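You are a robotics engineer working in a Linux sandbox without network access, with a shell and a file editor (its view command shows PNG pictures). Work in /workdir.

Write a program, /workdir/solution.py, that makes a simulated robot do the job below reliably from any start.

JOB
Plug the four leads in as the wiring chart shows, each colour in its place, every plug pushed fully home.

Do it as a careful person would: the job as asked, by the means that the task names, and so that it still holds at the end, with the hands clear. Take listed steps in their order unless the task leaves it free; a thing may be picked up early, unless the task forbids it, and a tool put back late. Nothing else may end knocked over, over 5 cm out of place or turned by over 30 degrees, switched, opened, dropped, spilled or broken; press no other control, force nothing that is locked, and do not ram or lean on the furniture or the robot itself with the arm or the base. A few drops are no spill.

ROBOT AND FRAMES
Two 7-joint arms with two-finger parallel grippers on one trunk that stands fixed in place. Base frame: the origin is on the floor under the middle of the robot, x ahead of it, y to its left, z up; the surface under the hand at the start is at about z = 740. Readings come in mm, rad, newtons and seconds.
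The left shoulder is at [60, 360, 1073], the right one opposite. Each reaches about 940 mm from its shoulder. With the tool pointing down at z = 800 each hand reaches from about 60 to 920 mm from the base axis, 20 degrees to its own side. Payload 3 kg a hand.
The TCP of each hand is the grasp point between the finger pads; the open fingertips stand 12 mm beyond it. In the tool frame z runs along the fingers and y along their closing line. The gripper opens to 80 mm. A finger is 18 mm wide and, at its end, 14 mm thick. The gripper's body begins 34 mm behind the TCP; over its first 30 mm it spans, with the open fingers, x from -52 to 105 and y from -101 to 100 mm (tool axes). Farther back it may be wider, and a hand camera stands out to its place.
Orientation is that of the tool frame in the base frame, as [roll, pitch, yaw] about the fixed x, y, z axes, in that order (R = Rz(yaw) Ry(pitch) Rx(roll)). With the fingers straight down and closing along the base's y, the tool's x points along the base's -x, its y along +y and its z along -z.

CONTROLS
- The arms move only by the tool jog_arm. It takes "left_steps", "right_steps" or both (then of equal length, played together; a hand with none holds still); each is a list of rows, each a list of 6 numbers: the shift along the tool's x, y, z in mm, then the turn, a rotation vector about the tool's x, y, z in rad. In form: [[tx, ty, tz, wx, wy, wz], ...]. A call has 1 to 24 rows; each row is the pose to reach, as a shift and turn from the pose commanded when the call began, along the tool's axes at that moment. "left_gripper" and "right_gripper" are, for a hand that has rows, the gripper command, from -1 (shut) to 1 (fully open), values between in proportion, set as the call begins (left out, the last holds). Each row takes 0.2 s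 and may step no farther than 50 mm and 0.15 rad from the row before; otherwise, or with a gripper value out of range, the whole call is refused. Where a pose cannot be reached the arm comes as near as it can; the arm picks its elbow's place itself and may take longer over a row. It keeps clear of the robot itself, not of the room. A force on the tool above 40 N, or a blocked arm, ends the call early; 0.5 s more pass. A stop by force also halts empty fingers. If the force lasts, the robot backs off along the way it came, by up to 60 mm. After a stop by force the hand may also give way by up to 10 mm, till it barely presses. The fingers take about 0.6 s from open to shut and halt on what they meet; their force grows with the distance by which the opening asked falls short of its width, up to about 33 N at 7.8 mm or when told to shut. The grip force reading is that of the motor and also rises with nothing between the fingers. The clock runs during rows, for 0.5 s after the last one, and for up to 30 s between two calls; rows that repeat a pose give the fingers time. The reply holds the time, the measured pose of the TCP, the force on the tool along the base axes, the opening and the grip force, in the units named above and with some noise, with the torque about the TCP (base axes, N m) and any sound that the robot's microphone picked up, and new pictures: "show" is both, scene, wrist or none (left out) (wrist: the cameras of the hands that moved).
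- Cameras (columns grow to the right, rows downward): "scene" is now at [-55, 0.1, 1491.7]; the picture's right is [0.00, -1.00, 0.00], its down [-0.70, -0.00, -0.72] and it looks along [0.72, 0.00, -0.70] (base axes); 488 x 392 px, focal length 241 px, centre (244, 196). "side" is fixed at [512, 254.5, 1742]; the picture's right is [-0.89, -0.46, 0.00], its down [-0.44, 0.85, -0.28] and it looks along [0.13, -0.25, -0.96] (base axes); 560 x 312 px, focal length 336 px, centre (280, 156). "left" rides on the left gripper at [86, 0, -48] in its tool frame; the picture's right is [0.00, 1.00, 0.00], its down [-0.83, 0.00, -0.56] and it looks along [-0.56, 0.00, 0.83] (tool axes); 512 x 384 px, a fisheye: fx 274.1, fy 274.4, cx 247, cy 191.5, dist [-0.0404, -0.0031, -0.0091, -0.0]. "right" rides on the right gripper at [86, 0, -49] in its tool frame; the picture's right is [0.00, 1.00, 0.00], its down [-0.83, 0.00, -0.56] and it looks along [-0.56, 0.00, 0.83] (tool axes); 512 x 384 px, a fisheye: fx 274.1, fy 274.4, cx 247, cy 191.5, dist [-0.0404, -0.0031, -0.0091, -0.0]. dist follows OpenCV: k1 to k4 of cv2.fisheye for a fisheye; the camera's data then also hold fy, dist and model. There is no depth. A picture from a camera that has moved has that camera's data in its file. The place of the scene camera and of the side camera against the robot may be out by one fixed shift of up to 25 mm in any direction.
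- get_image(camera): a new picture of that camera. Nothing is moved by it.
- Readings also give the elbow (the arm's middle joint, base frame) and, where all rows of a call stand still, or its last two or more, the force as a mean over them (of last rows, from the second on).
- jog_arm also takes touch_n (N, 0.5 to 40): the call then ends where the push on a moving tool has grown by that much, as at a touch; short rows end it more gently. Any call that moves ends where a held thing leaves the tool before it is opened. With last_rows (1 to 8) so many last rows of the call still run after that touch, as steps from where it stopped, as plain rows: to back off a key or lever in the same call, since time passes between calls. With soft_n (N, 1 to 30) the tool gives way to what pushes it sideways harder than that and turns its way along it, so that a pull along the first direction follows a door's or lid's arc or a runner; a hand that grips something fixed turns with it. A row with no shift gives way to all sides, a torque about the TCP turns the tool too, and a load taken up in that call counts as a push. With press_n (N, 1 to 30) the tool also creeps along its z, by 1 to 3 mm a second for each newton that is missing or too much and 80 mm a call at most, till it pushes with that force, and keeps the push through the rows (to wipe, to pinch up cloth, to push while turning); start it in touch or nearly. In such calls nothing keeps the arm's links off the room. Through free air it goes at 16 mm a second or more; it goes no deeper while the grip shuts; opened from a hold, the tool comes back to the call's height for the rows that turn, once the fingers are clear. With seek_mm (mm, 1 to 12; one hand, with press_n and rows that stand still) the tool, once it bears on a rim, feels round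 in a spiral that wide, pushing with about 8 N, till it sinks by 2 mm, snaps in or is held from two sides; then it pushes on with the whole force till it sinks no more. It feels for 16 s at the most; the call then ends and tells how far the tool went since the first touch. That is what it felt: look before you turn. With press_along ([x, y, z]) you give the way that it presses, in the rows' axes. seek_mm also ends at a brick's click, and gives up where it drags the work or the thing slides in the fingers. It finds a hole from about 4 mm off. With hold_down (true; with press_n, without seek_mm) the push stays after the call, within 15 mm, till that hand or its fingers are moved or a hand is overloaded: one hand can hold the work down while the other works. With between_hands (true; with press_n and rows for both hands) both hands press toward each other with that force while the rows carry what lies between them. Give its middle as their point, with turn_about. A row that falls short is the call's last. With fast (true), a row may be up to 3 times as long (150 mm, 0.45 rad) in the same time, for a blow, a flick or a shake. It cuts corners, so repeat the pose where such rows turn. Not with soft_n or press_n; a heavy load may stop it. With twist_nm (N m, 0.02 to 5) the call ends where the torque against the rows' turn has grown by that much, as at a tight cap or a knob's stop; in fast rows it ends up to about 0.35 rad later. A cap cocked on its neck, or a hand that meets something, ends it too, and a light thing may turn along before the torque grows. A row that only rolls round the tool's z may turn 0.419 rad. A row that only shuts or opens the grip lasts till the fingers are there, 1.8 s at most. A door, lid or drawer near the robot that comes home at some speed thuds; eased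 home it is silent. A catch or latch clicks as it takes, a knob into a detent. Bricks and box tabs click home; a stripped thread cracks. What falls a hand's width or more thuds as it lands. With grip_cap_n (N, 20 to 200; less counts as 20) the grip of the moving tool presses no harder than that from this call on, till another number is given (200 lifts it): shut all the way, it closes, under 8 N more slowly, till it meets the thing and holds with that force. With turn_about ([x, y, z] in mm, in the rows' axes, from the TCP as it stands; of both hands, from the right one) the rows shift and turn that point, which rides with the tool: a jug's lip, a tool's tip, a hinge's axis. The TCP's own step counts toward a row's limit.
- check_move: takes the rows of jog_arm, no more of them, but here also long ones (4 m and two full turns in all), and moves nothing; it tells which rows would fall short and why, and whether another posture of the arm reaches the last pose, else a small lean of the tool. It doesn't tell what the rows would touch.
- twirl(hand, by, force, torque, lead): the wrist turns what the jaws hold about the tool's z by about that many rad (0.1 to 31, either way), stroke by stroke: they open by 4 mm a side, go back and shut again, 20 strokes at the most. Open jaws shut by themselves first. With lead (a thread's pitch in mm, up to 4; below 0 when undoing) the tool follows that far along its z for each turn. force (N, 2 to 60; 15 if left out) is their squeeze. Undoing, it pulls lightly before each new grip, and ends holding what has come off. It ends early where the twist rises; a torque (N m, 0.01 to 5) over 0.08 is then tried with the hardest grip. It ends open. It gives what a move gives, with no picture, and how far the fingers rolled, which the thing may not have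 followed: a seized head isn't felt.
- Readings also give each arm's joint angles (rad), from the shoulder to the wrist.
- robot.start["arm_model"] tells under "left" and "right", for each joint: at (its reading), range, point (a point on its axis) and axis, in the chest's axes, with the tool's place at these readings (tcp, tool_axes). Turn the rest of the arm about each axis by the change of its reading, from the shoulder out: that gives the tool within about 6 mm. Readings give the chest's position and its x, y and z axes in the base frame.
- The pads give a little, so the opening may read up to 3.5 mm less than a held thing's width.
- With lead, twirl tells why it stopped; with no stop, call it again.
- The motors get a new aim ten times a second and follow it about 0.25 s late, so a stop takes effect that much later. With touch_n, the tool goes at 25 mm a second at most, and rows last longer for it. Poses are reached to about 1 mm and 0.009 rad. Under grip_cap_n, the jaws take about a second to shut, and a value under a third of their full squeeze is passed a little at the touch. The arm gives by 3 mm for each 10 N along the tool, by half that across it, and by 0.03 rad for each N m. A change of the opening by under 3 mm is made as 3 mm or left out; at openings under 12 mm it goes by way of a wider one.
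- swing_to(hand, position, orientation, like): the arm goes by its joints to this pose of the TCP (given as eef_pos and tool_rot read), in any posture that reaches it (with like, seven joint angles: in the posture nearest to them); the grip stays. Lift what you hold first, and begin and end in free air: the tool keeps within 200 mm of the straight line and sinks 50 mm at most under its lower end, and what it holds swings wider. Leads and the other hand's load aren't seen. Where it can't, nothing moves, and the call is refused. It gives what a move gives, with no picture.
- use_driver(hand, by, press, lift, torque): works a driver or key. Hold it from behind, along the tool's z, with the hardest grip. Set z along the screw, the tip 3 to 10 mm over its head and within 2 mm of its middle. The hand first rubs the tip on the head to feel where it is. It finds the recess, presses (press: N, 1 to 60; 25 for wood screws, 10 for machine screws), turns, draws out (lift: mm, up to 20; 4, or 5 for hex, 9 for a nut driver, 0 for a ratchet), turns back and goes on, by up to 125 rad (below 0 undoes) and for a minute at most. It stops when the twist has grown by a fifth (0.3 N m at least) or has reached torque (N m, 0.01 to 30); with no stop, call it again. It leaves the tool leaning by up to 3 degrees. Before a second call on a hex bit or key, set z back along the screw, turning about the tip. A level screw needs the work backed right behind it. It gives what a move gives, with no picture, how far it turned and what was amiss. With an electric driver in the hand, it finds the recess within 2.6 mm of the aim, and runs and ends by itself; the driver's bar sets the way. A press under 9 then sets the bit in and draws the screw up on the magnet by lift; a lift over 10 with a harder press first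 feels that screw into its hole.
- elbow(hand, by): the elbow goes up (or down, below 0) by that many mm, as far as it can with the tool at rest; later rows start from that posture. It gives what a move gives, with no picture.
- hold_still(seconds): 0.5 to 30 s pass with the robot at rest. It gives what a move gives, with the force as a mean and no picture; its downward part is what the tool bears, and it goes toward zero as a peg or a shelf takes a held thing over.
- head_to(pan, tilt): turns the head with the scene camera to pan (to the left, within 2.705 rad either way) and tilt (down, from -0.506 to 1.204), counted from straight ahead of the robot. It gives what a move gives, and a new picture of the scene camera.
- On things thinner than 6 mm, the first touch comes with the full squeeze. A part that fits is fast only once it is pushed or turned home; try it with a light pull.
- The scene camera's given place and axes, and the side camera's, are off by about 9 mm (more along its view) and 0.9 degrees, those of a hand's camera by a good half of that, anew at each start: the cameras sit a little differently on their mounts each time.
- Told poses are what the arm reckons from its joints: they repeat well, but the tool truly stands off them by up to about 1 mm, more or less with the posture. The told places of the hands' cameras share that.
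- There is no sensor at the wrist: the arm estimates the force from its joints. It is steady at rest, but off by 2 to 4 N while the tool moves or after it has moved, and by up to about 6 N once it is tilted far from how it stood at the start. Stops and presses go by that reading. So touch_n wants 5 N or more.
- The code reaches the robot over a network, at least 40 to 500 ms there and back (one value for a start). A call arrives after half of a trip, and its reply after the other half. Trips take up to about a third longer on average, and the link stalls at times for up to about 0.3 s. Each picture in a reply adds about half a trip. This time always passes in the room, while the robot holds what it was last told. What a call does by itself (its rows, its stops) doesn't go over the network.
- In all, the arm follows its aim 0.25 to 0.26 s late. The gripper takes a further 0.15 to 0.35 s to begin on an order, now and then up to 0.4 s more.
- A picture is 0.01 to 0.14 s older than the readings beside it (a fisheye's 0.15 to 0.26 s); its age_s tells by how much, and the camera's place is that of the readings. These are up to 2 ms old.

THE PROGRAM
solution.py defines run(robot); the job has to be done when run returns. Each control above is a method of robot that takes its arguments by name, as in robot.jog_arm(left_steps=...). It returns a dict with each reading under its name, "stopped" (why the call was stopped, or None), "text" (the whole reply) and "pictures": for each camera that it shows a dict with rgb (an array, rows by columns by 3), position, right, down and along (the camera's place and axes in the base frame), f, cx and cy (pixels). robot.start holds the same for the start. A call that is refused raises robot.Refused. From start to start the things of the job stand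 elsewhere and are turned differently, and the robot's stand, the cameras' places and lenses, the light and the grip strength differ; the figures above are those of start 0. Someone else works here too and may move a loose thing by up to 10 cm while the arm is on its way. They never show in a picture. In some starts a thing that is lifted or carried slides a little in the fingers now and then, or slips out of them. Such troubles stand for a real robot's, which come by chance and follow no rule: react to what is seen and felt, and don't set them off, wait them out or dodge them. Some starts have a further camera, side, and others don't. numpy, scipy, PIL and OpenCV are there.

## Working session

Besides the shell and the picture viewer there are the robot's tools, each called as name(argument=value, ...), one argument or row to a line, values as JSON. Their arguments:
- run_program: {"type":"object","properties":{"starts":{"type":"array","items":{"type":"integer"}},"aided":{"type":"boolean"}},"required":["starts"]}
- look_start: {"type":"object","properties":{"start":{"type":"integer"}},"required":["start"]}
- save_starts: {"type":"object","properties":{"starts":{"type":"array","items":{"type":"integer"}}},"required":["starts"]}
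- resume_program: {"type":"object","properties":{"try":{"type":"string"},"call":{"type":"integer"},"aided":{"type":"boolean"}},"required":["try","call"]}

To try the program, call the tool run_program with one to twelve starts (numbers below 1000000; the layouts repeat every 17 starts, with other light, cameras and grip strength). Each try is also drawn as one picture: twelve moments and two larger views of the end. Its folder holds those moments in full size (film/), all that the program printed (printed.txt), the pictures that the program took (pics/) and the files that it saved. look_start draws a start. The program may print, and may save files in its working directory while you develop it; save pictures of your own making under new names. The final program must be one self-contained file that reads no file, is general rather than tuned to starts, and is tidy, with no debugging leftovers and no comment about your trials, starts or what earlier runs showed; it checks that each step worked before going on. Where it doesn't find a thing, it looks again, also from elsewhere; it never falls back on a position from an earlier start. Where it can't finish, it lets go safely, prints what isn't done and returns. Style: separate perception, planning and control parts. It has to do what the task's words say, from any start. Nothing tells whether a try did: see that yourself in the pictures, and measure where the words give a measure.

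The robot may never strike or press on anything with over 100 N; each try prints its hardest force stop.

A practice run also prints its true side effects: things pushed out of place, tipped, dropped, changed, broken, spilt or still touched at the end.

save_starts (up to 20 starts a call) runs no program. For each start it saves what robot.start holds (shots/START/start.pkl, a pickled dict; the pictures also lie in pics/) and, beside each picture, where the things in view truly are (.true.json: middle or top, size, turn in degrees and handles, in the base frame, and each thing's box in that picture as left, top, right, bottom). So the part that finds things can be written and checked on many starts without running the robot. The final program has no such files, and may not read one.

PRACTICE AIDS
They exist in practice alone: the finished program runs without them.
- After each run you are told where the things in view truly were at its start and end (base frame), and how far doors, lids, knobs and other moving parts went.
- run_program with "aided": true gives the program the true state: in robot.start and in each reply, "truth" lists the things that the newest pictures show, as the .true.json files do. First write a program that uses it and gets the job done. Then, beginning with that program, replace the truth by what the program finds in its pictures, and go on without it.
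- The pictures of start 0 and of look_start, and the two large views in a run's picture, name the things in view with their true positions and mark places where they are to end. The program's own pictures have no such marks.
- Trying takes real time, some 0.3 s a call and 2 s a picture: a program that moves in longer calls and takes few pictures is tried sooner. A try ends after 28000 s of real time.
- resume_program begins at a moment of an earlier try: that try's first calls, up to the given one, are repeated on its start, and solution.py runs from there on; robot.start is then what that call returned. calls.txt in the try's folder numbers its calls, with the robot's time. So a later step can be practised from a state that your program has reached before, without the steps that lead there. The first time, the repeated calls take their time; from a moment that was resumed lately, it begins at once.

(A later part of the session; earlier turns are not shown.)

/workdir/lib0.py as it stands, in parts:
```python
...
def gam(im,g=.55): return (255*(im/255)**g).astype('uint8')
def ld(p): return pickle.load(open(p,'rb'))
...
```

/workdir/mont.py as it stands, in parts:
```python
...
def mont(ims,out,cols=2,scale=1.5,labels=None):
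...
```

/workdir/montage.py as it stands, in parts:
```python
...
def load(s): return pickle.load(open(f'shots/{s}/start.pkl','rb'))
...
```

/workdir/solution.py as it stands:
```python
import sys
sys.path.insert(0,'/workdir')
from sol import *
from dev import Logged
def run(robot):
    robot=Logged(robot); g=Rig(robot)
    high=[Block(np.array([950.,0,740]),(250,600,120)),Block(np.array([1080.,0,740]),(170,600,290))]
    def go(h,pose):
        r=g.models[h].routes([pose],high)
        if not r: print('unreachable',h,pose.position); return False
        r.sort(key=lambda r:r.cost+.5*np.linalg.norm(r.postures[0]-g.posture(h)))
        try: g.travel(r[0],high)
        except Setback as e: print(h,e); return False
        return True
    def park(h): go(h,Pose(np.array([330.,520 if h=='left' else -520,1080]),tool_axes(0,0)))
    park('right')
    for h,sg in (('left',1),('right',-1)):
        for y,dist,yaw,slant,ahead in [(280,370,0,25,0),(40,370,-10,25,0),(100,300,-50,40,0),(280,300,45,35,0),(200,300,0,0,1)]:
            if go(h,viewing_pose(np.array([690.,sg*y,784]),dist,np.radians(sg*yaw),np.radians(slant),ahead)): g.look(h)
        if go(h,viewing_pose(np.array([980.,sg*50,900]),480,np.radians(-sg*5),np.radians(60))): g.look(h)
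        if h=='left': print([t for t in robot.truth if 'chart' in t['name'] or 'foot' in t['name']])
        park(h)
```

```bash
cd /workdir && ls && wc -l parts/* && cat build.py dev.py shw.py mont.py
```

```text
__pycache__
ba0.pkl
ba0.py
build.py
dev.py
lib0.py
mont.py
montage.py
parts
pics
runs
shots
shw.py
sol.py
solution.py
start0
tr.py
v
  199 parts/p1_base.py
   44 parts/p2_see.py
  207 parts/p3_arm.py
   98 parts/p5_rig.py
  548 total
import glob,sys
src=''.join(open(f).read() for f in sorted(glob.glob('/workdir/parts/p*.py')))
open('/workdir/sol.py','w').write(src)
if len(sys.argv)>1: open('/workdir/solution.py','w').write(src)
"""dev helpers: logging wrapper around the robot"""
import pickle,numpy as np,time
np.set_printoptions(precision=2,suppress=True,linewidth=170)
class Logged:
    def __init__(s,robot,verbose=True):
        s.r=robot; s.start=robot.start; s.Refused=robot.Refused; s.last=robot.start; s.n=0; s.truth=robot.start.get('truth'); s.f=open('log.txt','w'); s.npic=0
        pickle.dump({k:v for k,v in robot.start.items() if k!='pictures'},open('start.pkl','wb'))
    def __getattr__(s,name):
        def f(**k):
            s.n+=1
            try: r=getattr(s.r,name)(**k)
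            except s.Refused as e:
                print(s.n,name,'REFUSED',e,file=s.f,flush=True); raise
            if r.get('truth') is not None: s.truth=r['truth']
            if 'left_eef_pos' in r:
                s.last=r
                h=k.get('hand') or ('left' if 'left_steps' in k else 'right' if 'right_steps' in k else None)
                ex=[l[:150] for l in r['text'].split('\n') if not l.startswith(('left_','right_','chest','head ','time','left joints','right joints','stops so far','truth'))]
                o={a:b for a,b in k.items() if a in('touch_n','press_n','seek_mm','left_gripper','right_gripper','soft_n')}
                if h: print(s.n,name,h[0],f"t={r['time']} p={r[h+'_eef_pos']} F={r[h+'_contact_force']} w={r[h+'_width']} q={np.array(r[h+'_joint angles'])}",
                    ('dq=%.2f'%np.abs(np.array(k['like'])-r[h+'_joint angles']).max()) if 'like' in k else '',o or '',ex or '',file=s.f,flush=True)
                else: print(s.n,name,r['time'],ex or '',file=s.f,flush=True)
            for c,p in (r.get('pictures') or {}).items():
                pickle.dump({'pic':p,'cam':c,'call':s.n,'truth':r.get('truth'),'state':{a:b for a,b in s.last.items() if a not in('pictures','text','truth','arm_model')}},open(f'd{s.npic}.pkl','wb'))
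                print(s.n,name,c,f'd{s.npic}',file=s.f,flush=True); s.npic+=1
            return r
        return f
import sys
from lib0 import *
from mont import mont
d=sys.argv[1]; ims=[];L=[]
for n in range(60):
    try: p=ld(f'{d}/d{n}.pkl')['pic']
    except: break
    im=p['rgb']
    if p.get('model')=='fisheye': im=gam(im,.7)
    else: im=cv2.resize(im[70:260,80:330],None,fx=2,fy=2,interpolation=cv2.INTER_CUBIC)
    ims.append(im);L.append(n)
mont(ims,'v/a.png',5,.75,L)
import sys,pickle,cv2,numpy as np
def mont(ims,out,cols=2,scale=1.5,labels=None):
    o=[]
    for i,im in enumerate(ims):
        im=cv2.resize(np.ascontiguousarray(im),None,fx=scale,fy=scale,interpolation=cv2.INTER_CUBIC)
        if labels: cv2.putText(im,str(labels[i]),(4,16),0,.55,(255,255,0),1,cv2.LINE_AA)
        o.append(im)
    h=max(i.shape[0] for i in o); w=max(i.shape[1] for i in o)
    o=[np.pad(i,((0,h-i.shape[0]),(0,w-i.shape[1]),(0,0))) for i in o]
    while len(o)%cols: o.append(o[0]*0)
    cv2.imwrite(out,np.vstack([np.hstack(o[i:i+cols]) for i in range(0,len(o),cols)])[...,::-1])
if __name__=='__main__':
    d=sys.argv[1]; cols=int(sys.argv[2]); sc=float(sys.argv[3]); names=sys.argv[4:]
    ims=[pickle.load(open(f'{d}/{n}.pkl','rb'))['pic']['rgb'][::-1,::-1] for n in names]
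    mont(ims,'/workdir/v/a.png',cols,sc,names)
```

```bash
cd /workdir && cat parts/p1_base.py parts/p2_see.py
```

```text
"""Plug four jack leads into a chain of strobes, as the wiring chart shows.

The hand cameras find the boxes, their sockets and the chart, and are calibrated on the
sockets. A plug is gripped off the table with the hand leaning by 45 degrees, so that half a
roll of the wrist stands it upright in full view of the hand camera. It is sighted onto its
socket and pushed home. Lengths are in mm, in the base frame unless said otherwise.

Parts: geometry and the model of the work, perception, planning, control.
"""
import itertools
from dataclasses import dataclass, field

import cv2
import numpy as np
from scipy.optimize import least_squares, linear_sum_assignment
from scipy.spatial.transform import Rotation

# ======================================================================================
# Geometry and the model of the work
# ======================================================================================

HANDS = ("left", "right")
UP = np.array([0.0, 0.0, 1.0])
TABLE_Z = 740.0
DECK_Z = TABLE_Z + 44.0             # the tops of the boxes, where the sockets are
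SOCKET_PITCH = 80.0                 # between the two sockets of one box

# A plug, along its axis from the middle of its coloured barrel.
BARREL_RADIUS, BARREL_HALF = 7.0, 15.0
BOOT_END, COLLAR_END, PIN_END = -27.0, 21.0, 49.0
CORD_RADIUS, CORD_LENGTH = 2.2, 280.0
SEATED_Z = DECK_Z + 19.0            # the middle of the barrel of a plug that is fully home

LEAN = np.pi / 4                    # of the hand from the vertical, gripping and plugging in
CAMERA_PLACE = np.array([86.0, 0.0, -48.0])     # in the tool frame
CAMERA_SLANT = np.radians(34.0)                 # of its view from the tool's z


def unit(vector):
    vector = np.asarray(vector, float)
    return vector / np.linalg.norm(vector, axis=-1, keepdims=True)


def level(yaw):
    """The horizontal direction with this yaw."""
    return np.array([np.cos(yaw), np.sin(yaw), 0.0])


def yaw_of(vector):
    return float(np.arctan2(vector[1], vector[0]))


def wrap(angle):
    return (angle + np.pi) % (2 * np.pi) - np.pi


def at_height(point, z):
    return np.array([point[0], point[1], z], float)


def flat_distance(a, b):
    return np.linalg.norm(np.asarray(a)[..., :2] - np.asarray(b)[..., :2], axis=-1)


def rotation(vector):
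    return Rotation.from_rotvec(vector).as_matrix()


def rotation_vector(matrix):
    return Rotation.from_matrix(matrix).as_rotvec()


def tool_axes(yaw, lean, camera_ahead=False):
    """Fingers down, leaning toward yaw, with the camera on that side or on the other."""
    z = level(yaw) * np.sin(lean) - UP * np.cos(lean)
    x = (level(yaw) * np.cos(lean) + UP * np.sin(lean)) * (1 if camera_ahead else -1)
    return np.column_stack([x, np.cross(z, x), z])


@dataclass
class Pose:
    """A pose of the TCP."""
    position: np.ndarray
    axes: np.ndarray

    def shifted(self, shift):
        return Pose(self.position + shift, self.axes)

    def to_base(self, point):
        return self.position + np.asarray(point) @ self.axes.T

    def to_tool(self, point):
        return (np.asarray(point) - self.position) @ self.axes

    def toward(self, other, share):
        turn = rotation_vector(self.axes.T @ other.axes)
        return Pose(self.position + share * (other.position - self.position),
                    self.axes @ rotation(share * turn))

    def steps_to(self, other, shift, turn):
        """How many steps of at most this shift and turn lead to the other pose."""
        angle = np.linalg.norm(rotation_vector(self.axes.T @ other.axes))
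        way = np.linalg.norm(other.position - self.position)
        return max(1, int(np.ceil(max(way / shift, angle / turn))))


@dataclass
class Block:
    """An upright box that the robot must keep clear of."""
    middle: np.ndarray
    half: tuple
    yaw: float = 0.0

    def distance(self, points):
        local = np.abs((points - self.middle) @ rotation(UP * self.yaw)) - self.half
        return np.linalg.norm(np.maximum(local, 0), axis=-1) + np.minimum(local.max(-1), 0)


@dataclass
class Plug:
    """The middle of a plug's barrel and the direction of its pin."""
    middle: np.ndarray
    axis: np.ndarray

    def point(self, along):
        return self.middle + along * self.axis

    def in_tool(self, pose):
        return Plug(pose.to_tool(self.middle), self.axis @ pose.axes)

    def in_base(self, pose):
        return Plug(pose.to_base(self.middle), pose.axes @ self.axis)

    def block(self):
        if abs(self.axis[2]) > 0.8:
            return Block(self.point(-3.0), (10.0, 10.0, 25.0))
        return Block(self.point(11.0), (38.0, BARREL_RADIUS, BARREL_RADIUS), yaw_of(self.axis))


@dataclass
class Kind:
    """A kind of box: its sockets from left to right, and its parts as (front, back, half
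    width, top), measured from the middle of its row of sockets."""
    labels: tuple
    parts: tuple


KINDS = {
    "PEDAL": Kind(("OUT",), ((-30, 120, 38, DECK_Z), (35, 120, 38, DECK_Z + 14))),
    "CONTROL": Kind(("PEDAL", "OUT"), ((-30, 115, 75, DECK_Z),)),
    "STROBE": Kind(("IN", "LINK"), ((-30, 115, 75, DECK_Z), (55, 115, 75, DECK_Z + 74))),
}


@dataclass
class Device:
    """A box; origin is the middle of its row of sockets, yaw points to its back."""
    kind: str
    origin: np.ndarray
    yaw: float
    name: str = ""

    def point(self, back, left, up=0.0):
        return self.origin + back * level(self.yaw) + left * level(self.yaw + np.pi / 2) + up * UP

    def socket(self, label):
        labels = KINDS[self.kind].labels
        return self.point(0.0, SOCKET_PITCH * ((len(labels) - 1) / 2 - labels.index(label)))

    def blocks(self):
        return [Block(at_height(self.point((front + back) / 2, 0), (TABLE_Z + top) / 2),
                      ((back - front) / 2, half, (top - TABLE_Z) / 2), self.yaw)
                for front, back, half, top in KINDS[self.kind].parts]


@dataclass
class Bench:
    """What is known of the work. A socket goes by (name of its box, its label)."""
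    devices: dict = field(default_factory=dict)     # name -> Device
    wiring: dict = field(default_factory=dict)      # colour -> its two sockets
    plugged: set = field(default_factory=set)       # the sockets that hold a plug
    loose: dict = field(default_factory=dict)       # colour -> the Plugs lying about
    cords: dict = field(default_factory=dict)       # colour -> points of its lead on the table

    def place(self, socket):
        return self.devices[socket[0]].socket(socket[1])

    def seated(self, socket):
        return Plug(at_height(self.place(socket), SEATED_Z), -UP)

    def blocks(self, without=None):
        """The boxes, the plugs in them (but for one socket) and the chart behind them."""
        blocks = [block for device in self.devices.values() for block in device.blocks()]
        blocks += [self.seated(socket).block() for socket in self.plugged if socket != without]
        if self.devices:
            row = np.median([device.origin[0] for device in self.devices.values()])
            blocks.append(Block(np.array([row + 270.0, 0.0, TABLE_Z]), (100.0, 900.0, 320.0)))
        return blocks


# ======================================================================================
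# Perception
# ======================================================================================

class View:
    """A picture of a hand camera (a fisheye). mount corrects the camera's told place: a shift
    and a turn in the camera's axes."""

    def __init__(self, picture, mount, tool, opening):
        self.rgb = picture["rgb"]
        self.tool, self.opening = tool, opening
        self.focal = np.array([picture["f"], picture["fy"]])
        self.centre = np.array([picture["cx"], picture["cy"]])
        self.lens = np.r_[np.asarray(picture["dist"], float)[::-1], 1.0]
        axes = np.column_stack([picture["right"], picture["down"], picture["along"]])
        self.told = Pose(np.array(picture["position"], float), Rotation.from_matrix(axes).as_matrix())
        self.remount(mount)

    def remount(self, mount):
        self.position = self.told.to_base(mount[:3])
        self.axes = self.told.axes @ rotation(mount[3:])

    def project(self, points):
        local = (np.asarray(points) - self.position) @ self.axes
        radius = np.hypot(local[..., 0], local[..., 1]) + 1e-9
        angle = np.arctan2(radius, local[..., 2])
        held = np.minimum(angle, 1.3)
        bent = angle * np.polyval(self.lens, held ** 2)
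        return local[..., :2] * (bent / radius)[..., None] * self.focal + self.centre

    def rays(self, pixels):
        local = (np.asarray(pixels) - self.centre) / self.focal
        bent = np.linalg.norm(local, axis=-1, keepdims=True) + 1e-9
        angle = bent
        for _ in range(10):
            angle = bent / np.polyval(self.lens, np.minimum(angle, 1.3) ** 2)
        return np.concatenate([local * np.sin(angle) / bent, np.cos(angle)], -1) @ self.axes.T

    def sample(self, image, points):
        """The image, which has this picture's layout, at a grid of points in the room."""
        pixels = self.project(points).astype(np.float32)
        return cv2.remap(image, pixels[..., 0], pixels[..., 1], cv2.INTER_LINEAR)
```

```bash
cd /workdir && cat parts/p3_arm.py parts/p5_rig.py solution.py
```

```text
# ======================================================================================
# Planning
# ======================================================================================

TRUNK = Block(np.array([-40.0, 0.0, 1100.0]), (150.0, 170.0, 500.0))
TABLE = Block(np.array([700.0, 0.0, TABLE_Z - 100.0]), (600.0, 1200.0, 100.0))


def hand_outline(opening):
    """Points on the outside of a hand, in the tool frame, and the gap that each must keep."""
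    body = [(side * x, y, z) for x, z in ((0, -35), (20, -35), (27, -60), (32, -100))
            for side in (-1, 1) for y in np.linspace(-100, 100, 17)]
    fittings = [(x, y, z) for x, z in ((-52, -42), (-52, -82), (68, -57), (87, -45), (105, -70))
                for y in (-16, 0, 16)]
    fingers = [(x, side * (opening / 2 + y), z) for x in (-9, 9) for side in (-1, 1)
               for y, z in ((0, 12), (14, 12), (15, -6), (26, -26))]
    gaps = [5.0] * (len(body) + len(fittings)) + [1.0] * len(fingers)
    return np.array(body + fittings + fingers, float), np.array(gaps)


def hand_room(poses, blocks, opening):
    """The least spare gap between the hand at these poses and the blocks."""
    outline, gaps = hand_outline(opening)
    points = np.array([pose.to_base(outline) for pose in poses])
    return min([(block.distance(points) - gaps).min() for block in blocks], default=np.inf)


def subdivided(poses, shift=45.0, turn=0.3):
    fine = [poses[0]]
    for start, end in zip(poses, poses[1:]):
        count = start.steps_to(end, shift, turn)
        fine += [start.toward(end, i / count) for i in range(1, count)] + [end]
    return fine


@dataclass
class Route:
    """Poses of one hand, close together, with the joint angles for each."""
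    hand: str
    poses: list
    postures: np.ndarray
    cost: float

    def index(self, pose):
        return next(i for i, own in enumerate(self.poses) if own is pose)

    def nearest(self, pose, last):
        """The index, up to last, of the route's pose that is most like this one."""
        return int(np.argmin([own.steps_to(pose, 1.0, 0.01) for own in self.poses[:last + 1]]))


class ArmModel:
    """The kinematics of one arm, for many postures at once."""
    SEEDS = 48
    LINK_GAP = 15.0

    def __init__(self, start, hand):
        model = start["arm_model"][hand]
        chest, origin = np.array(start["chest axes"]).T, np.array(start["chest position"])
        self.hand = hand
        self.rest = np.array(model["at"])
        self.low, self.high = np.array(model["range"]).T
        self.points = np.array(model["point"]) @ chest.T + origin
        self.axes = unit(np.array(model["axis"]) @ chest.T)
        self.crosses = np.array([np.cross(np.eye(3), axis) for axis in self.axes])
        self.tool = Pose(chest @ model["tcp"] + origin,
                         Rotation.from_matrix(chest @ np.array(model["tool_axes"]).T).as_matrix())
        self.easy_low = np.maximum(self.low + 0.35, [-2.0, 0.2, -2.0, 0.85, -9, -9, -9])
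        self.easy_high = np.minimum(self.high - 0.35, [2.0, 9, 2.0, 9, 9, 2.3, 9])
        self.seeds = np.random.default_rng(0).uniform(
            [-1.0, 0.3, -1.0, 1.2, -2.5, 0.0, -3.2], [1.0, 1.2, 1.0, 2.4, 2.5, 1.5, 1.7],
            (self.SEEDS, 7))
        self.balls = self._link_balls()

    def _link_balls(self):
        """The links as (the joint that carries it, middle, radius)."""
        elbow, wrist = self.points[3], self.points[4]
        forearm = self.axes[4] * np.sign(self.axes[4] @ (wrist - elbow))
        bulge = self.axes[5] * (-80.0 if self.hand == "left" else 80.0)
        return [(2, elbow, 105.0), (3, wrist - 300 * forearm, 70.0), (4, wrist - 210 * forearm, 70.0),
                (4, wrist - 100 * forearm + bulge, 48.0), (4, wrist + bulge, 55.0), (5, wrist, 62.0),
                *[(5, self.tool.to_base([0, 0, -back]), 58.0) for back in (150, 207, 250)]]

    def _links(self, postures):
        """How each link has turned and shifted from its place at the rest posture."""
        turn, shift = np.eye(3), np.zeros(3)
        links = []
        for point, cross, angle in zip(self.points, self.crosses, (postures - self.rest).T):
            angle = angle[:, None, None]
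            own = np.eye(3) + np.sin(angle) * cross + (1 - np.cos(angle)) * (cross @ cross)
            shift = shift + (turn @ (point - own @ point)[..., None])[..., 0]
            turn = turn @ own
            links.append((turn, shift))
        return links

    def tool_at(self, postures):
        turn, shift = self._links(postures)[-1]
        return turn @ self.tool.position + shift, turn @ self.tool.axes

    def pose_at(self, posture):
        places, axes = self.tool_at(posture[None])
        return Pose(places[0], axes[0])

    def _excess(self, postures):
        return postures - np.clip(postures, self.easy_low, self.easy_high)

    def solve(self, postures, pose, rounds):
        """Moves the postures to the pose, away from the joints' ends; also tells the misses."""
        for remaining in range(rounds, -1, -1):
            links = self._links(postures)
            tcp = links[-1][0] @ self.tool.position + links[-1][1]
            off = pose.axes @ (links[-1][0] @ self.tool.axes).transpose(0, 2, 1)
            error = np.hstack([(pose.position - tcp) / 300.0, rotation_vector(off)])
            if remaining == 0:
                return postures, np.linalg.norm(error, axis=1)
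            axes = np.stack([turn @ axis for (turn, _), axis in zip(links, self.axes)], 1)
            points = np.stack([turn @ p + shift for (turn, shift), p in zip(links, self.points)], 1)
            columns = np.concatenate([np.cross(axes, tcp[:, None] - points) / 300.0, axes], 2)
            jacobian = columns.transpose(0, 2, 1)
            ease = -0.15 * self._excess(postures) * (remaining > 2)
            wanted = error[..., None] - jacobian @ ease[..., None]
            step = ease + (columns @ np.linalg.solve(jacobian @ columns + 1e-3 * np.eye(6), wanted))[..., 0]
            step *= 0.4 / np.maximum(np.abs(step).max(1, keepdims=True), 0.4)
            postures = np.clip(postures + step, self.low + 0.08, self.high - 0.08)

    def link_room(self, postures, blocks):
        """The spare gap between the links and the table, the trunk and the blocks."""
        links = self._links(postures)
        middles = np.stack([links[j][0] @ middle + links[j][1] for j, middle, _ in self.balls], 1)
        distance = np.min([middles[..., 2] - TABLE_Z, *[b.distance(middles) for b in [TRUNK, *blocks]]], 0)
        return (distance - [radius for _, _, radius in self.balls]).min(1) - self.LINK_GAP

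    def routes(self, poses, blocks, anchor=0, postures=None):
        """The ways to lead the tool through the poses without a change of posture, best first.
        They are grown both ways from the pose with the index anchor."""
        before, after = subdivided(poses[:anchor + 1])[::-1], subdivided(poses[anchor:])
        if postures is None:
            postures, miss = self.solve(self.seeds, poses[anchor], 30)
            postures = postures[miss < 0.004]
        if not len(postures):
            return []
        sound = np.ones(len(postures), bool)
        halves = []
        for half in (before, after):
            chain = [postures]
            for pose in half[1:]:
                reached, miss = self.solve(chain[-1], pose, 5)
                sound &= (miss < 0.008) & (np.abs(reached - chain[-1]).max(1) < 0.7)
                chain.append(reached)
                if not sound.any():
                    return []
            halves.append(chain)
        chains = np.stack(halves[0][:0:-1] + halves[1], 1)[sound]
        room = self.link_room(chains.reshape(-1, 7), blocks).reshape(len(chains), -1).min(1)
        strain = (self._excess(chains) ** 2).sum(2)
        cost = (10 * strain.max(1) + 10 * strain.mean(1) + np.maximum(1 - room / 40.0, 0)
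                + 0.1 * np.linalg.norm(np.diff(chains, axis=1), axis=2).sum(1))
        return [Route(self.hand, before[:0:-1] + after, chains[i], cost[i])
                for i in np.argsort(cost) if room[i] > 0]

    def stride(self, route, first, last):
        """How far along the route one move by the joints may go without straying from it."""
        places = np.array([pose.position for pose in subdivided(route.poses[first:last + 1], 6.0)])
        for end in range(first + 2, last + 1):
            swept, _ = self.tool_at(np.linspace(route.postures[first], route.postures[end], 7))
            stray = np.linalg.norm(swept[:, None] - places, axis=2).min(1).max()
            if stray > 10.0 or np.abs(route.postures[end] - route.postures[first]).max() > 1.3:
                return end - 1
        return last

    def _is_free(self, start, end, blocks, least):
        postures = np.linspace(start, end, 3 + int(np.abs(end - start).max() / 0.06))
        return self._room(postures, blocks) > least

    def _room(self, postures, blocks):
        poses = [Pose(*pair) for pair in zip(*self.tool_at(postures))]
        return min(self.link_room(postures, blocks).min(), hand_room(poses, [TABLE, TRUNK, *blocks], 80.0))

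    def _raised(self, posture, rise):
        pose = self.pose_at(posture).shifted(rise * UP - 0.3 * rise * level(0.0))
        return self.solve(posture[None], pose, 15)[0][0]

    def transit(self, start, goal, blocks):
        """Postures that lead from start to goal by moves of the joints, clear of everything."""
        least = min(15.0, self._room(np.array([start, goal]), blocks) - 1.0)
        ways = [[start, goal]]
        for rise in (100.0, 200.0, 300.0):
            up, over = self._raised(start, rise), self._raised(goal, rise)
            ways += [[start, up, goal], [start, over, goal], [start, up, over, goal],
                     [start, up, self.rest, over, goal]]
        for way in ways:
            legs = list(zip(way, way[1:]))
            if all(self._is_free(a, b, blocks, least) for a, b in legs):
                return [posture for a, b in legs
                        for posture in np.linspace(a, b, 2 + int(np.abs(b - a).max() / 1.3))[1:]]
        return None


def viewing_pose(target, distance, yaw, slant, camera_ahead=False):
    """The pose from which the hand camera looks at the target, toward yaw and so far from the
    vertical."""
    lean = slant + (CAMERA_SLANT if camera_ahead else -CAMERA_SLANT)
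    axes = tool_axes(yaw, lean, camera_ahead)
    sight = level(yaw) * np.sin(slant) - UP * np.cos(slant)
    return Pose(target - distance * sight - axes @ CAMERA_PLACE, axes)


# ======================================================================================
# Control
# ======================================================================================

class Setback(Exception):
    """A step did not work out; the job goes on from a fresh look."""


class Rig:
    """Moves the robot, takes pictures and keeps the latest readings."""

    def __init__(self, robot):
        self.robot = robot
        self.reading = robot.start
        self.models = {hand: ArmModel(robot.start, hand) for hand in HANDS}
        self.mounts = {hand: np.zeros(6) for hand in HANDS}

    def pose(self, hand):
        return Pose(np.array(self.reading[f"{hand}_eef_pos"]),
                    Rotation.from_euler("xyz", self.reading[f"{hand}_tool_rot"]).as_matrix())

    def posture(self, hand):
        return np.array(self.reading[f"{hand}_joint angles"])

    def width(self, hand):
        return self.reading[f"{hand}_width"]

    def force(self, hand):
        return np.array(self.reading[f"{hand}_contact_force"])

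    def _call(self, control, **arguments):
        try:
            self.reading = getattr(self.robot, control)(**arguments)
        except self.robot.Refused as refusal:
            raise Setback(f"{control} was refused: {refusal}") from refusal
        return self.reading

    def wait(self, seconds):
        self._call("hold_still", seconds=seconds)

    def look(self, hand):
        picture = self.robot.get_image(camera=hand)["pictures"][hand]
        return View(picture, self.mounts[hand], self.pose(hand), self.width(hand))

    def rows(self, hand, rows, opening=None, **options):
        options[f"{hand}_steps"] = np.asarray(rows, float).tolist()
        if opening is not None:
            options[f"{hand}_gripper"] = float(opening / 40.0 - 1.0)
        return self._call("jog_arm", **options)

    def grip(self, hand, opening):
        self.rows(hand, np.zeros((1, 6)), opening)

    def jog(self, hand, goal, step=20.0, **options):
        """A short straight move in steps of at most so many mm."""
        here = self.pose(hand)
        count = here.steps_to(goal, step, 0.12)
        whole = np.r_[here.to_tool(goal.position), rotation_vector(here.axes.T @ goal.axes)]
        if count > 24:
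            count = max(24, here.steps_to(goal, 48.0, 0.14))
        reply = self.rows(hand, np.outer(np.arange(1, count + 1) / count, whole), **options)
        if "touch_n" not in options:
            self._confirm(hand, goal)
        return reply

    def swing(self, hand, goal, posture):
        """A move by the joints."""
        angles = Rotation.from_matrix(goal.axes).as_euler("xyz")
        self._call("swing_to", hand=hand, position=goal.position.tolist(),
                   orientation=angles.tolist(), like=posture.tolist())
        self._confirm(hand, goal)

    def _confirm(self, hand, goal):
        if self.reading["stopped"]:
            raise Setback(self.reading["stopped"])
        if self.pose(hand).steps_to(goal, 8.0, 0.06) > 1:
            raise Setback(f"the {hand} hand fell short of its goal")

    def follow(self, route, until=None, check=lambda: None):
        """Goes along the route, up to the given pose of it, in moves that hardly leave it."""
        last = len(route.poses) - 1 if until is None else route.index(until)
        at = route.nearest(self.pose(route.hand), last)
        while at < last:
            at = self.models[route.hand].stride(route, at, last)
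            self.swing(route.hand, route.poses[at], route.postures[at])
            check()

    def travel(self, route, blocks):
        """Goes through free air to the beginning of the route."""
        model = self.models[route.hand]
        way = model.transit(self.posture(route.hand), route.postures[0], blocks)
        if way is None:
            raise Setback(f"there is no free way for the {route.hand} arm")
        for posture in way[:-1]:
            self.swing(route.hand, model.pose_at(posture), posture)
        self.swing(route.hand, route.poses[0], route.postures[0])

import sys
sys.path.insert(0,'/workdir')
from sol import *
from dev import Logged
def run(robot):
    robot=Logged(robot); g=Rig(robot)
    high=[Block(np.array([950.,0,740]),(250,600,120)),Block(np.array([1080.,0,740]),(170,600,290))]
    def go(h,pose):
        r=g.models[h].routes([pose],high)
        if not r: print('unreachable',h,pose.position); return False
        r.sort(key=lambda r:r.cost+.5*np.linalg.norm(r.postures[0]-g.posture(h)))
        try: g.travel(r[0],high)
        except Setback as e: print(h,e); return False
        return True
    def park(h): go(h,Pose(np.array([330.,520 if h=='left' else -520,1080]),tool_axes(0,0)))
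    park('right')
    for h,sg in (('left',1),('right',-1)):
        for y,dist,yaw,slant,ahead in [(280,370,0,25,0),(40,370,-10,25,0),(100,300,-50,40,0),(280,300,45,35,0),(200,300,0,0,1)]:
            if go(h,viewing_pose(np.array([690.,sg*y,784]),dist,np.radians(sg*yaw),np.radians(slant),ahead)): g.look(h)
        if go(h,viewing_pose(np.array([980.,sg*50,900]),480,np.radians(-sg*5),np.radians(60))): g.look(h)
        if h=='left': print([t for t in robot.truth if 'chart' in t['name'] or 'foot' in t['name']])
        park(h)
```

```bash
cd /workdir && cat runs/008_start0/log.txt | cut -c1-200 && cat lib0.py | head -60 && python3 - <<'E'
import pickle
d=pickle.load(open('runs/008_start0/d0.pkl','rb'))
for t in d['truth']: print(t)
E
```

```text
1 swing_to r t=2.7 p=[353.3, -275.7, 833.5] F=[0.1, 0.2, -3.3] w=80.0 q=[-1.    0.76  1.13  2.39 -0.46  1.41  0.33] dq=0.05  
2 swing_to r t=5.7 p=[329.4, -520.0, 1080.4] F=[0.6, 1.1, 1.1] w=80.0 q=[-2.36  1.48  2.24  2.63 -0.93  1.79  0.37] dq=0.12  
3 swing_to l t=7.1 p=[610.9, 280.1, 1058.5] F=[-2.6, -0.5, -1.5] w=80.0 q=[ 0.14  0.13 -0.01  1.92  0.02  1.25  0.13] dq=0.01  
4 get_image left d0
5 swing_to l t=8.6 p=[611.9, 53.1, 1058.4] F=[0.2, 2.5, -1.2] w=80.0 q=[ 0.36  0.36  0.16  1.59 -0.    1.34  0.34] dq=0.04  
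6 get_image left d1
7 swing_to l t=10.8 p=[624.7, 178.6, 975.2] F=[-0.4, 0.0, -1.2] w=80.0 q=[ 0.13  0.21  0.17  2.09  0.03  0.76 -0.6 ] dq=0.03  
8 get_image left d2
9 swing_to l t=12.8 p=[627.4, 197.9, 978.2] F=[-1.2, 0.7, -0.4] w=80.0 q=[0.2  0.21 0.07 2.07 0.01 0.82 0.23] dq=0.01  
10 swing_to l t=14.6 p=[629.5, 220.1, 983.0] F=[1.9, 1.0, -3.1] w=80.0 q=[ 0.27  0.2  -0.02  2.04 -0.01  0.88  1.04] dq=0.01  
11 get_image left d3
12 swing_to l t=17.0 p=[650.6, 237.9, 983.7] F=[-0.3, 0.6, -2.4] w=80.0 q=[ 0.11  0.19  0.12  2.12 -0.31  0.66 -0.01] dq=0.04  
13 swing_to l t=19.2 p=[658.8, 229.8, 991.1] F=[-1.6, -0.7, -0.1] w=80.0 q=[-0.07  0.17  0.28  2.2  -0.61  0.44 -1.07] dq=0.06  
14 swing_to l t=21.3 p=[645.2, 200.1, 996.3] F=[-1.2, 1.4, -1.7] w=80.0 q=[-0.23  0.15  0.44  2.29 -0.9   0.22 -2.13] dq=0.09  
15 get_image left d4
16 swing_to l t=23.4 p=[669.0, 166.2, 1041.6] F=[-0.5, 0.5, -0.3] w=80.0 q=[-0.17  0.15  0.48  2.15 -0.71  0.39 -1.22] dq=0.08  
17 swing_to l t=25.5 p=[675.3, 124.8, 1088.0] F=[0.2, 1.0, -0.6] w=80.0 q=[-0.24  0.16  0.64  2.02 -0.57  0.57 -0.29] dq=0.03  
18 swing_to l t=27.5 p=[663.8, 77.3, 1135.1] F=[-2.2, 0.6, -2.2] w=80.0 q=[-0.28  0.17  0.79  1.88 -0.43  0.75  0.64] dq=0.01  
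19 get_image left d5
20 swing_to l t=29.9 p=[500.2, 278.3, 930.1] F=[0.6, -0.2, -3.3] w=80.0 q=[-1.27  0.83  1.5   2.25 -0.67  1.3   0.51] dq=0.05  
21 swing_to l t=32.6 p=[329.9, 520.4, 1080.5] F=[-0.8, 0.9, -0.6] w=80.0 q=[-2.36  1.48  2.24  2.63 -0.93  1.79  0.37] dq=0.12  
22 swing_to r t=35.4 p=[611.5, -279.9, 1058.2] F=[0.4, 0.7, -0.8] w=80.0 q=[-1.1   0.59  1.46  1.88 -0.53  1.39  0.53] dq=0.05  
23 get_image right d6
24 swing_to r t=37.4 p=[612.3, -53.4, 1058.3] F=[0.8, 1.0, -0.1] w=80.0 q=[-0.39  0.67  1.17  1.56 -0.53  1.45  0.67] dq=0.02  
25 get_image right d7
26 swing_to r t=39.3 p=[624.5, -179.0, 975.0] F=[-0.1, 1.2, 0.2] w=80.0 q=[-0.92  0.69  1.34  2.04 -0.78  0.96 -0.07] dq=0.03  
27 get_image right d8
28 swing_to r t=41.1 p=[623.4, -198.6, 966.5] F=[0.2, 1.6, 0.1] w=80.0 q=[-0.81  0.52  1.16  2.04 -0.58  0.94  0.61] dq=0.03  
29 swing_to r t=42.8 p=[629.6, -219.6, 982.9] F=[0.6, 1.8, -0.1] w=80.0 q=[-0.69  0.36  1.    2.03 -0.4   0.94  1.3 ] dq=0.03  
30 get_image right d9
31 swing_to r t=45.1 p=[649.8, -229.0, 986.3] F=[1.1, 0.9, -0.3] w=80.0 q=[-0.78  0.36  1.07  2.1  -0.69  0.76  0.24] dq=0.03  
32 swing_to r t=47.3 p=[657.2, -221.0, 993.4] F=[0.5, 1.2, 1.2] w=80.0 q=[-0.8   0.32  1.06  2.17 -0.92  0.55 -0.87] dq=0.03  
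33 swing_to r t=49.5 p=[645.6, -200.1, 995.7] F=[0.4, 0.5, 1.2] w=80.0 q=[-0.88  0.31  1.12  2.24 -1.21  0.39 -1.94] dq=0.00  
34 get_image right d10
35 swing_to r t=51.6 p=[669.8, -171.1, 1039.9] F=[0.1, -0.4, -0.8] w=80.0 q=[-0.7   0.26  1.04  2.12 -0.95  0.5  -1.07] dq=0.05  
36 swing_to r t=53.5 p=[676.2, -130.2, 1086.6] F=[-0.1, 1.5, 0.1] w=80.0 q=[-0.56  0.23  0.99  2.   -0.72  0.63 -0.19] dq=0.05  
37 swing_to r t=55.5 p=[663.7, -78.0, 1134.4] F=[0.1, 0.6, 0.1] w=80.0 q=[-0.4   0.19  0.92  1.88 -0.47  0.77  0.67] dq=0.09  
38 get_image right d11
39 swing_to r t=57.8 p=[508.5, -287.0, 951.0] F=[0.7, 1.3, -2.2] w=80.0 q=[-1.34  0.85  1.57  2.26 -0.69  1.31  0.54] dq=0.05  
40 swing_to r t=60.2 p=[330.0, -519.9, 1080.2] F=[1.0, 0.6, 1.1] w=80.0 q=[-2.36  1.48  2.24  2.63 -0.93  1.79  0.38] dq=0.12  
import numpy as np, cv2, pickle, os, time
from scipy.spatial.transform import Rotation as Rot
def rv(v): return Rot.from_rotvec(v).as_matrix()
def logR(R): return Rot.from_matrix(R).as_rotvec()
def rpy2R(r): return Rot.from_euler('xyz',r).as_matrix()
def R2rpy(R): return Rot.from_matrix(R).as_euler('xyz')
def unit(v): v=np.asarray(v,float); return v/np.linalg.norm(v)
def frame(z,xh):
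    z=unit(z); x=unit(np.asarray(xh,float)-z*np.dot(z,xh)); return np.column_stack([x,np.cross(z,x),z])
class Kin:
    def __init__(s,start,hand):
        m=start['arm_model'][hand]
        C=np.array(start['chest axes']).T; c=np.array(start['chest position'])
        s.at=np.array(m['at']); s.rng=np.array(m['range'])
        s.pt=np.array(m['point'])@C.T+c; s.ax=np.array(m['axis'])@C.T; s.ax/=np.linalg.norm(s.ax,axis=1)[:,None]
        s.tcp=C@np.array(m['tcp'])+c; s.R=C@np.array(m['tool_axes']).T
        u,_,vt=np.linalg.svd(s.R); s.R=u@vt
    def fk(s,q):
        R=np.eye(3); t=np.zeros(3); P=[];A=[]
        for i in range(7):
            p=R@s.pt[i]+t; a=R@s.ax[i]; P.append(p);A.append(a)
            Q=cv2.Rodrigues(a*(q[i]-s.at[i]))[0]
            R=Q@R; t=Q@(t-p)+p
        return R@s.tcp+t,R@s.R,np.array(P),np.array(A)
    def ik(s,p,R,q0,it=100,pref=None):
        q=np.array(q0,float)
        for _ in range(it):
            x,Q,P,A=s.fk(q)
            e=np.r_[(p-x)/300,cv2.Rodrigues(R@Q.T)[0].ravel()]
            if np.linalg.norm(e)<1e-4: break
            J=np.vstack([np.cross(A,x-P).T/300,A.T])
            dq=J.T@np.linalg.solve(J@J.T+1e-3*np.eye(6),e)
            dq*=min(1,0.4/np.abs(dq).max())
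            q=np.clip(q+dq,s.rng[:,0]+.02,s.rng[:,1]-.02)
        return q,np.linalg.norm(e)
class Rig:
    def __init__(s,robot):
        s.r=robot; s.last=robot.start; s.n=0; s.log=[]
    def pose(s,h): return np.array(s.last[h+'_eef_pos']),rpy2R(s.last[h+'_tool_rot'])
    def q(s,h): return np.array(s.last[h+'_joint angles'])
    def call(s,name,**k):
        r=getattr(s.r,name)(**k)
        if 'left_eef_pos' in r: s.last=r
        return r
    def move(s,h,p,R,step=40,astep=.13,grip=None,**k):
        p=np.array(p,float)
        while True:
            p0,R0=s.pose(h)
            d=R0.T@(p-p0); w=logR(R0.T@R)
            n=max(1,int(np.ceil(max(np.linalg.norm(d)/step,np.linalg.norm(w)/astep))))
            rows=[[float(v) for v in np.r_[d,w]*(i/n)] for i in range(1,min(n,24)+1)]
            a={h+'_steps':rows}
            if grip is not None: a[h+'_gripper']=grip
            r=s.call('jog_arm',**a,**k)
            if n<=24 or r['stopped']: return r
    def swing(s,h,p,R,like=None):
        k=dict(hand=h,position=[float(v) for v in p],orientation=[float(v) for v in R2rpy(R)])
        if like is not None: k['like']=[float(v) for v in like]
        return s.call('swing_to',**k)
    def snap(s,cam,tag):
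{'name': 'yellow lead', 'centre': [558.0, 45.0, 743.0], 'corners': [[622.0, 100.0, 747.0], [542.0, 101.0, 742.0], [540.0, -10.0, 742.0], [613.0, -20.0, 747.0]], 'top_z': 747.0}
{'name': 'yellow plug', 'centre': [658.0, 97.0, 747.0], 'size': [14.0, 14.0, 76.0], 'yaw': -94.0, 'tilt': 90, 'foot_top_z': [740.0, 754.0]}
{'name': 'yellow plug', 'centre': [649.0, -23.0, 747.0], 'size': [14.0, 14.0, 76.0], 'yaw': -94.0, 'tilt': 90, 'foot_top_z': [740.0, 754.0]}
{'name': 'red lead', 'centre': [585.0, -362.0, 743.0], 'corners': [[652.0, -414.0, 747.0], [636.0, -295.0, 747.0], [564.0, -309.0, 742.0], [578.0, -422.0, 742.0]], 'top_z': 747.0}
{'name': 'red plug', 'centre': [672.0, -290.0, 747.0], 'size': [14.0, 14.0, 76.0], 'yaw': -82.0, 'tilt': 90, 'foot_top_z': [740.0, 754.0]}
{'name': 'red plug', 'centre': [688.0, -409.0, 747.0], 'size': [14.0, 14.0, 76.0], 'yaw': -82.0, 'tilt': 90, 'foot_top_z': [740.0, 754.0]}
{'name': 'blue lead', 'centre': [593.0, 311.0, 743.0], 'corners': [[674.0, 337.0, 747.0], [607.0, 367.0, 742.0], [552.0, 277.0, 742.0], [619.0, 230.0, 747.0]], 'top_z': 747.0}
{'name': 'blue plug', 'centre': [706.0, 320.0, 747.0], 'size': [14.0, 14.0, 76.0], 'yaw': -117.0, 'tilt': 90, 'foot_top_z': [740.0, 754.0]}
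{'name': 'blue plug', 'centre': [651.0, 214.0, 747.0], 'size': [14.0, 14.0, 76.0], 'yaw': -117.0, 'tilt': 90, 'foot_top_z': [740.0, 754.0]}
{'name': 'green lead', 'centre': [552.0, -101.0, 743.0], 'corners': [[628.0, -64.0, 747.0], [557.0, -43.0, 742.0], [513.0, -137.0, 742.0], [589.0, -178.0, 747.0]], 'top_z': 747.0}
{'name': 'green plug', 'centre': [662.0, -76.0, 747.0], 'size': [14.0, 14.0, 76.0], 'yaw': -109.0, 'tilt': 90, 'foot_top_z': [740.0, 754.0]}
{'name': 'green plug', 'centre': [623.0, -189.0, 747.0], 'size': [14.0, 14.0, 76.0], 'yaw': -109.0, 'tilt': 90, 'foot_top_z': [740.0, 754.0]}
{'name': 'strobe controller', 'centre': [864.0, 167.0, 762.0], 'size': [150.0, 145.0, 44.0], 'yaw': -98.0, 'tilt': 0, 'foot_top_z': [740.0, 784.0]}
{'name': 'foot switch', 'centre': [911.0, 333.0, 768.0], 'size': [75.0, 145.0, 56.0], 'yaw': -79.0, 'tilt': 0, 'foot_top_z': [740.0, 796.0]}
```

```bash
cd /workdir && python3 - <<'E'
from lib0 import *
from mont import mont
ims=[ld(f'runs/008_start0/d{n}.pkl')['pic']['rgb'] for n in range(12)]
mont([gam(i,.8) for i in ims],'v/a.png',4,.95,list(range(12)))
E
```

```text
(no output)
```

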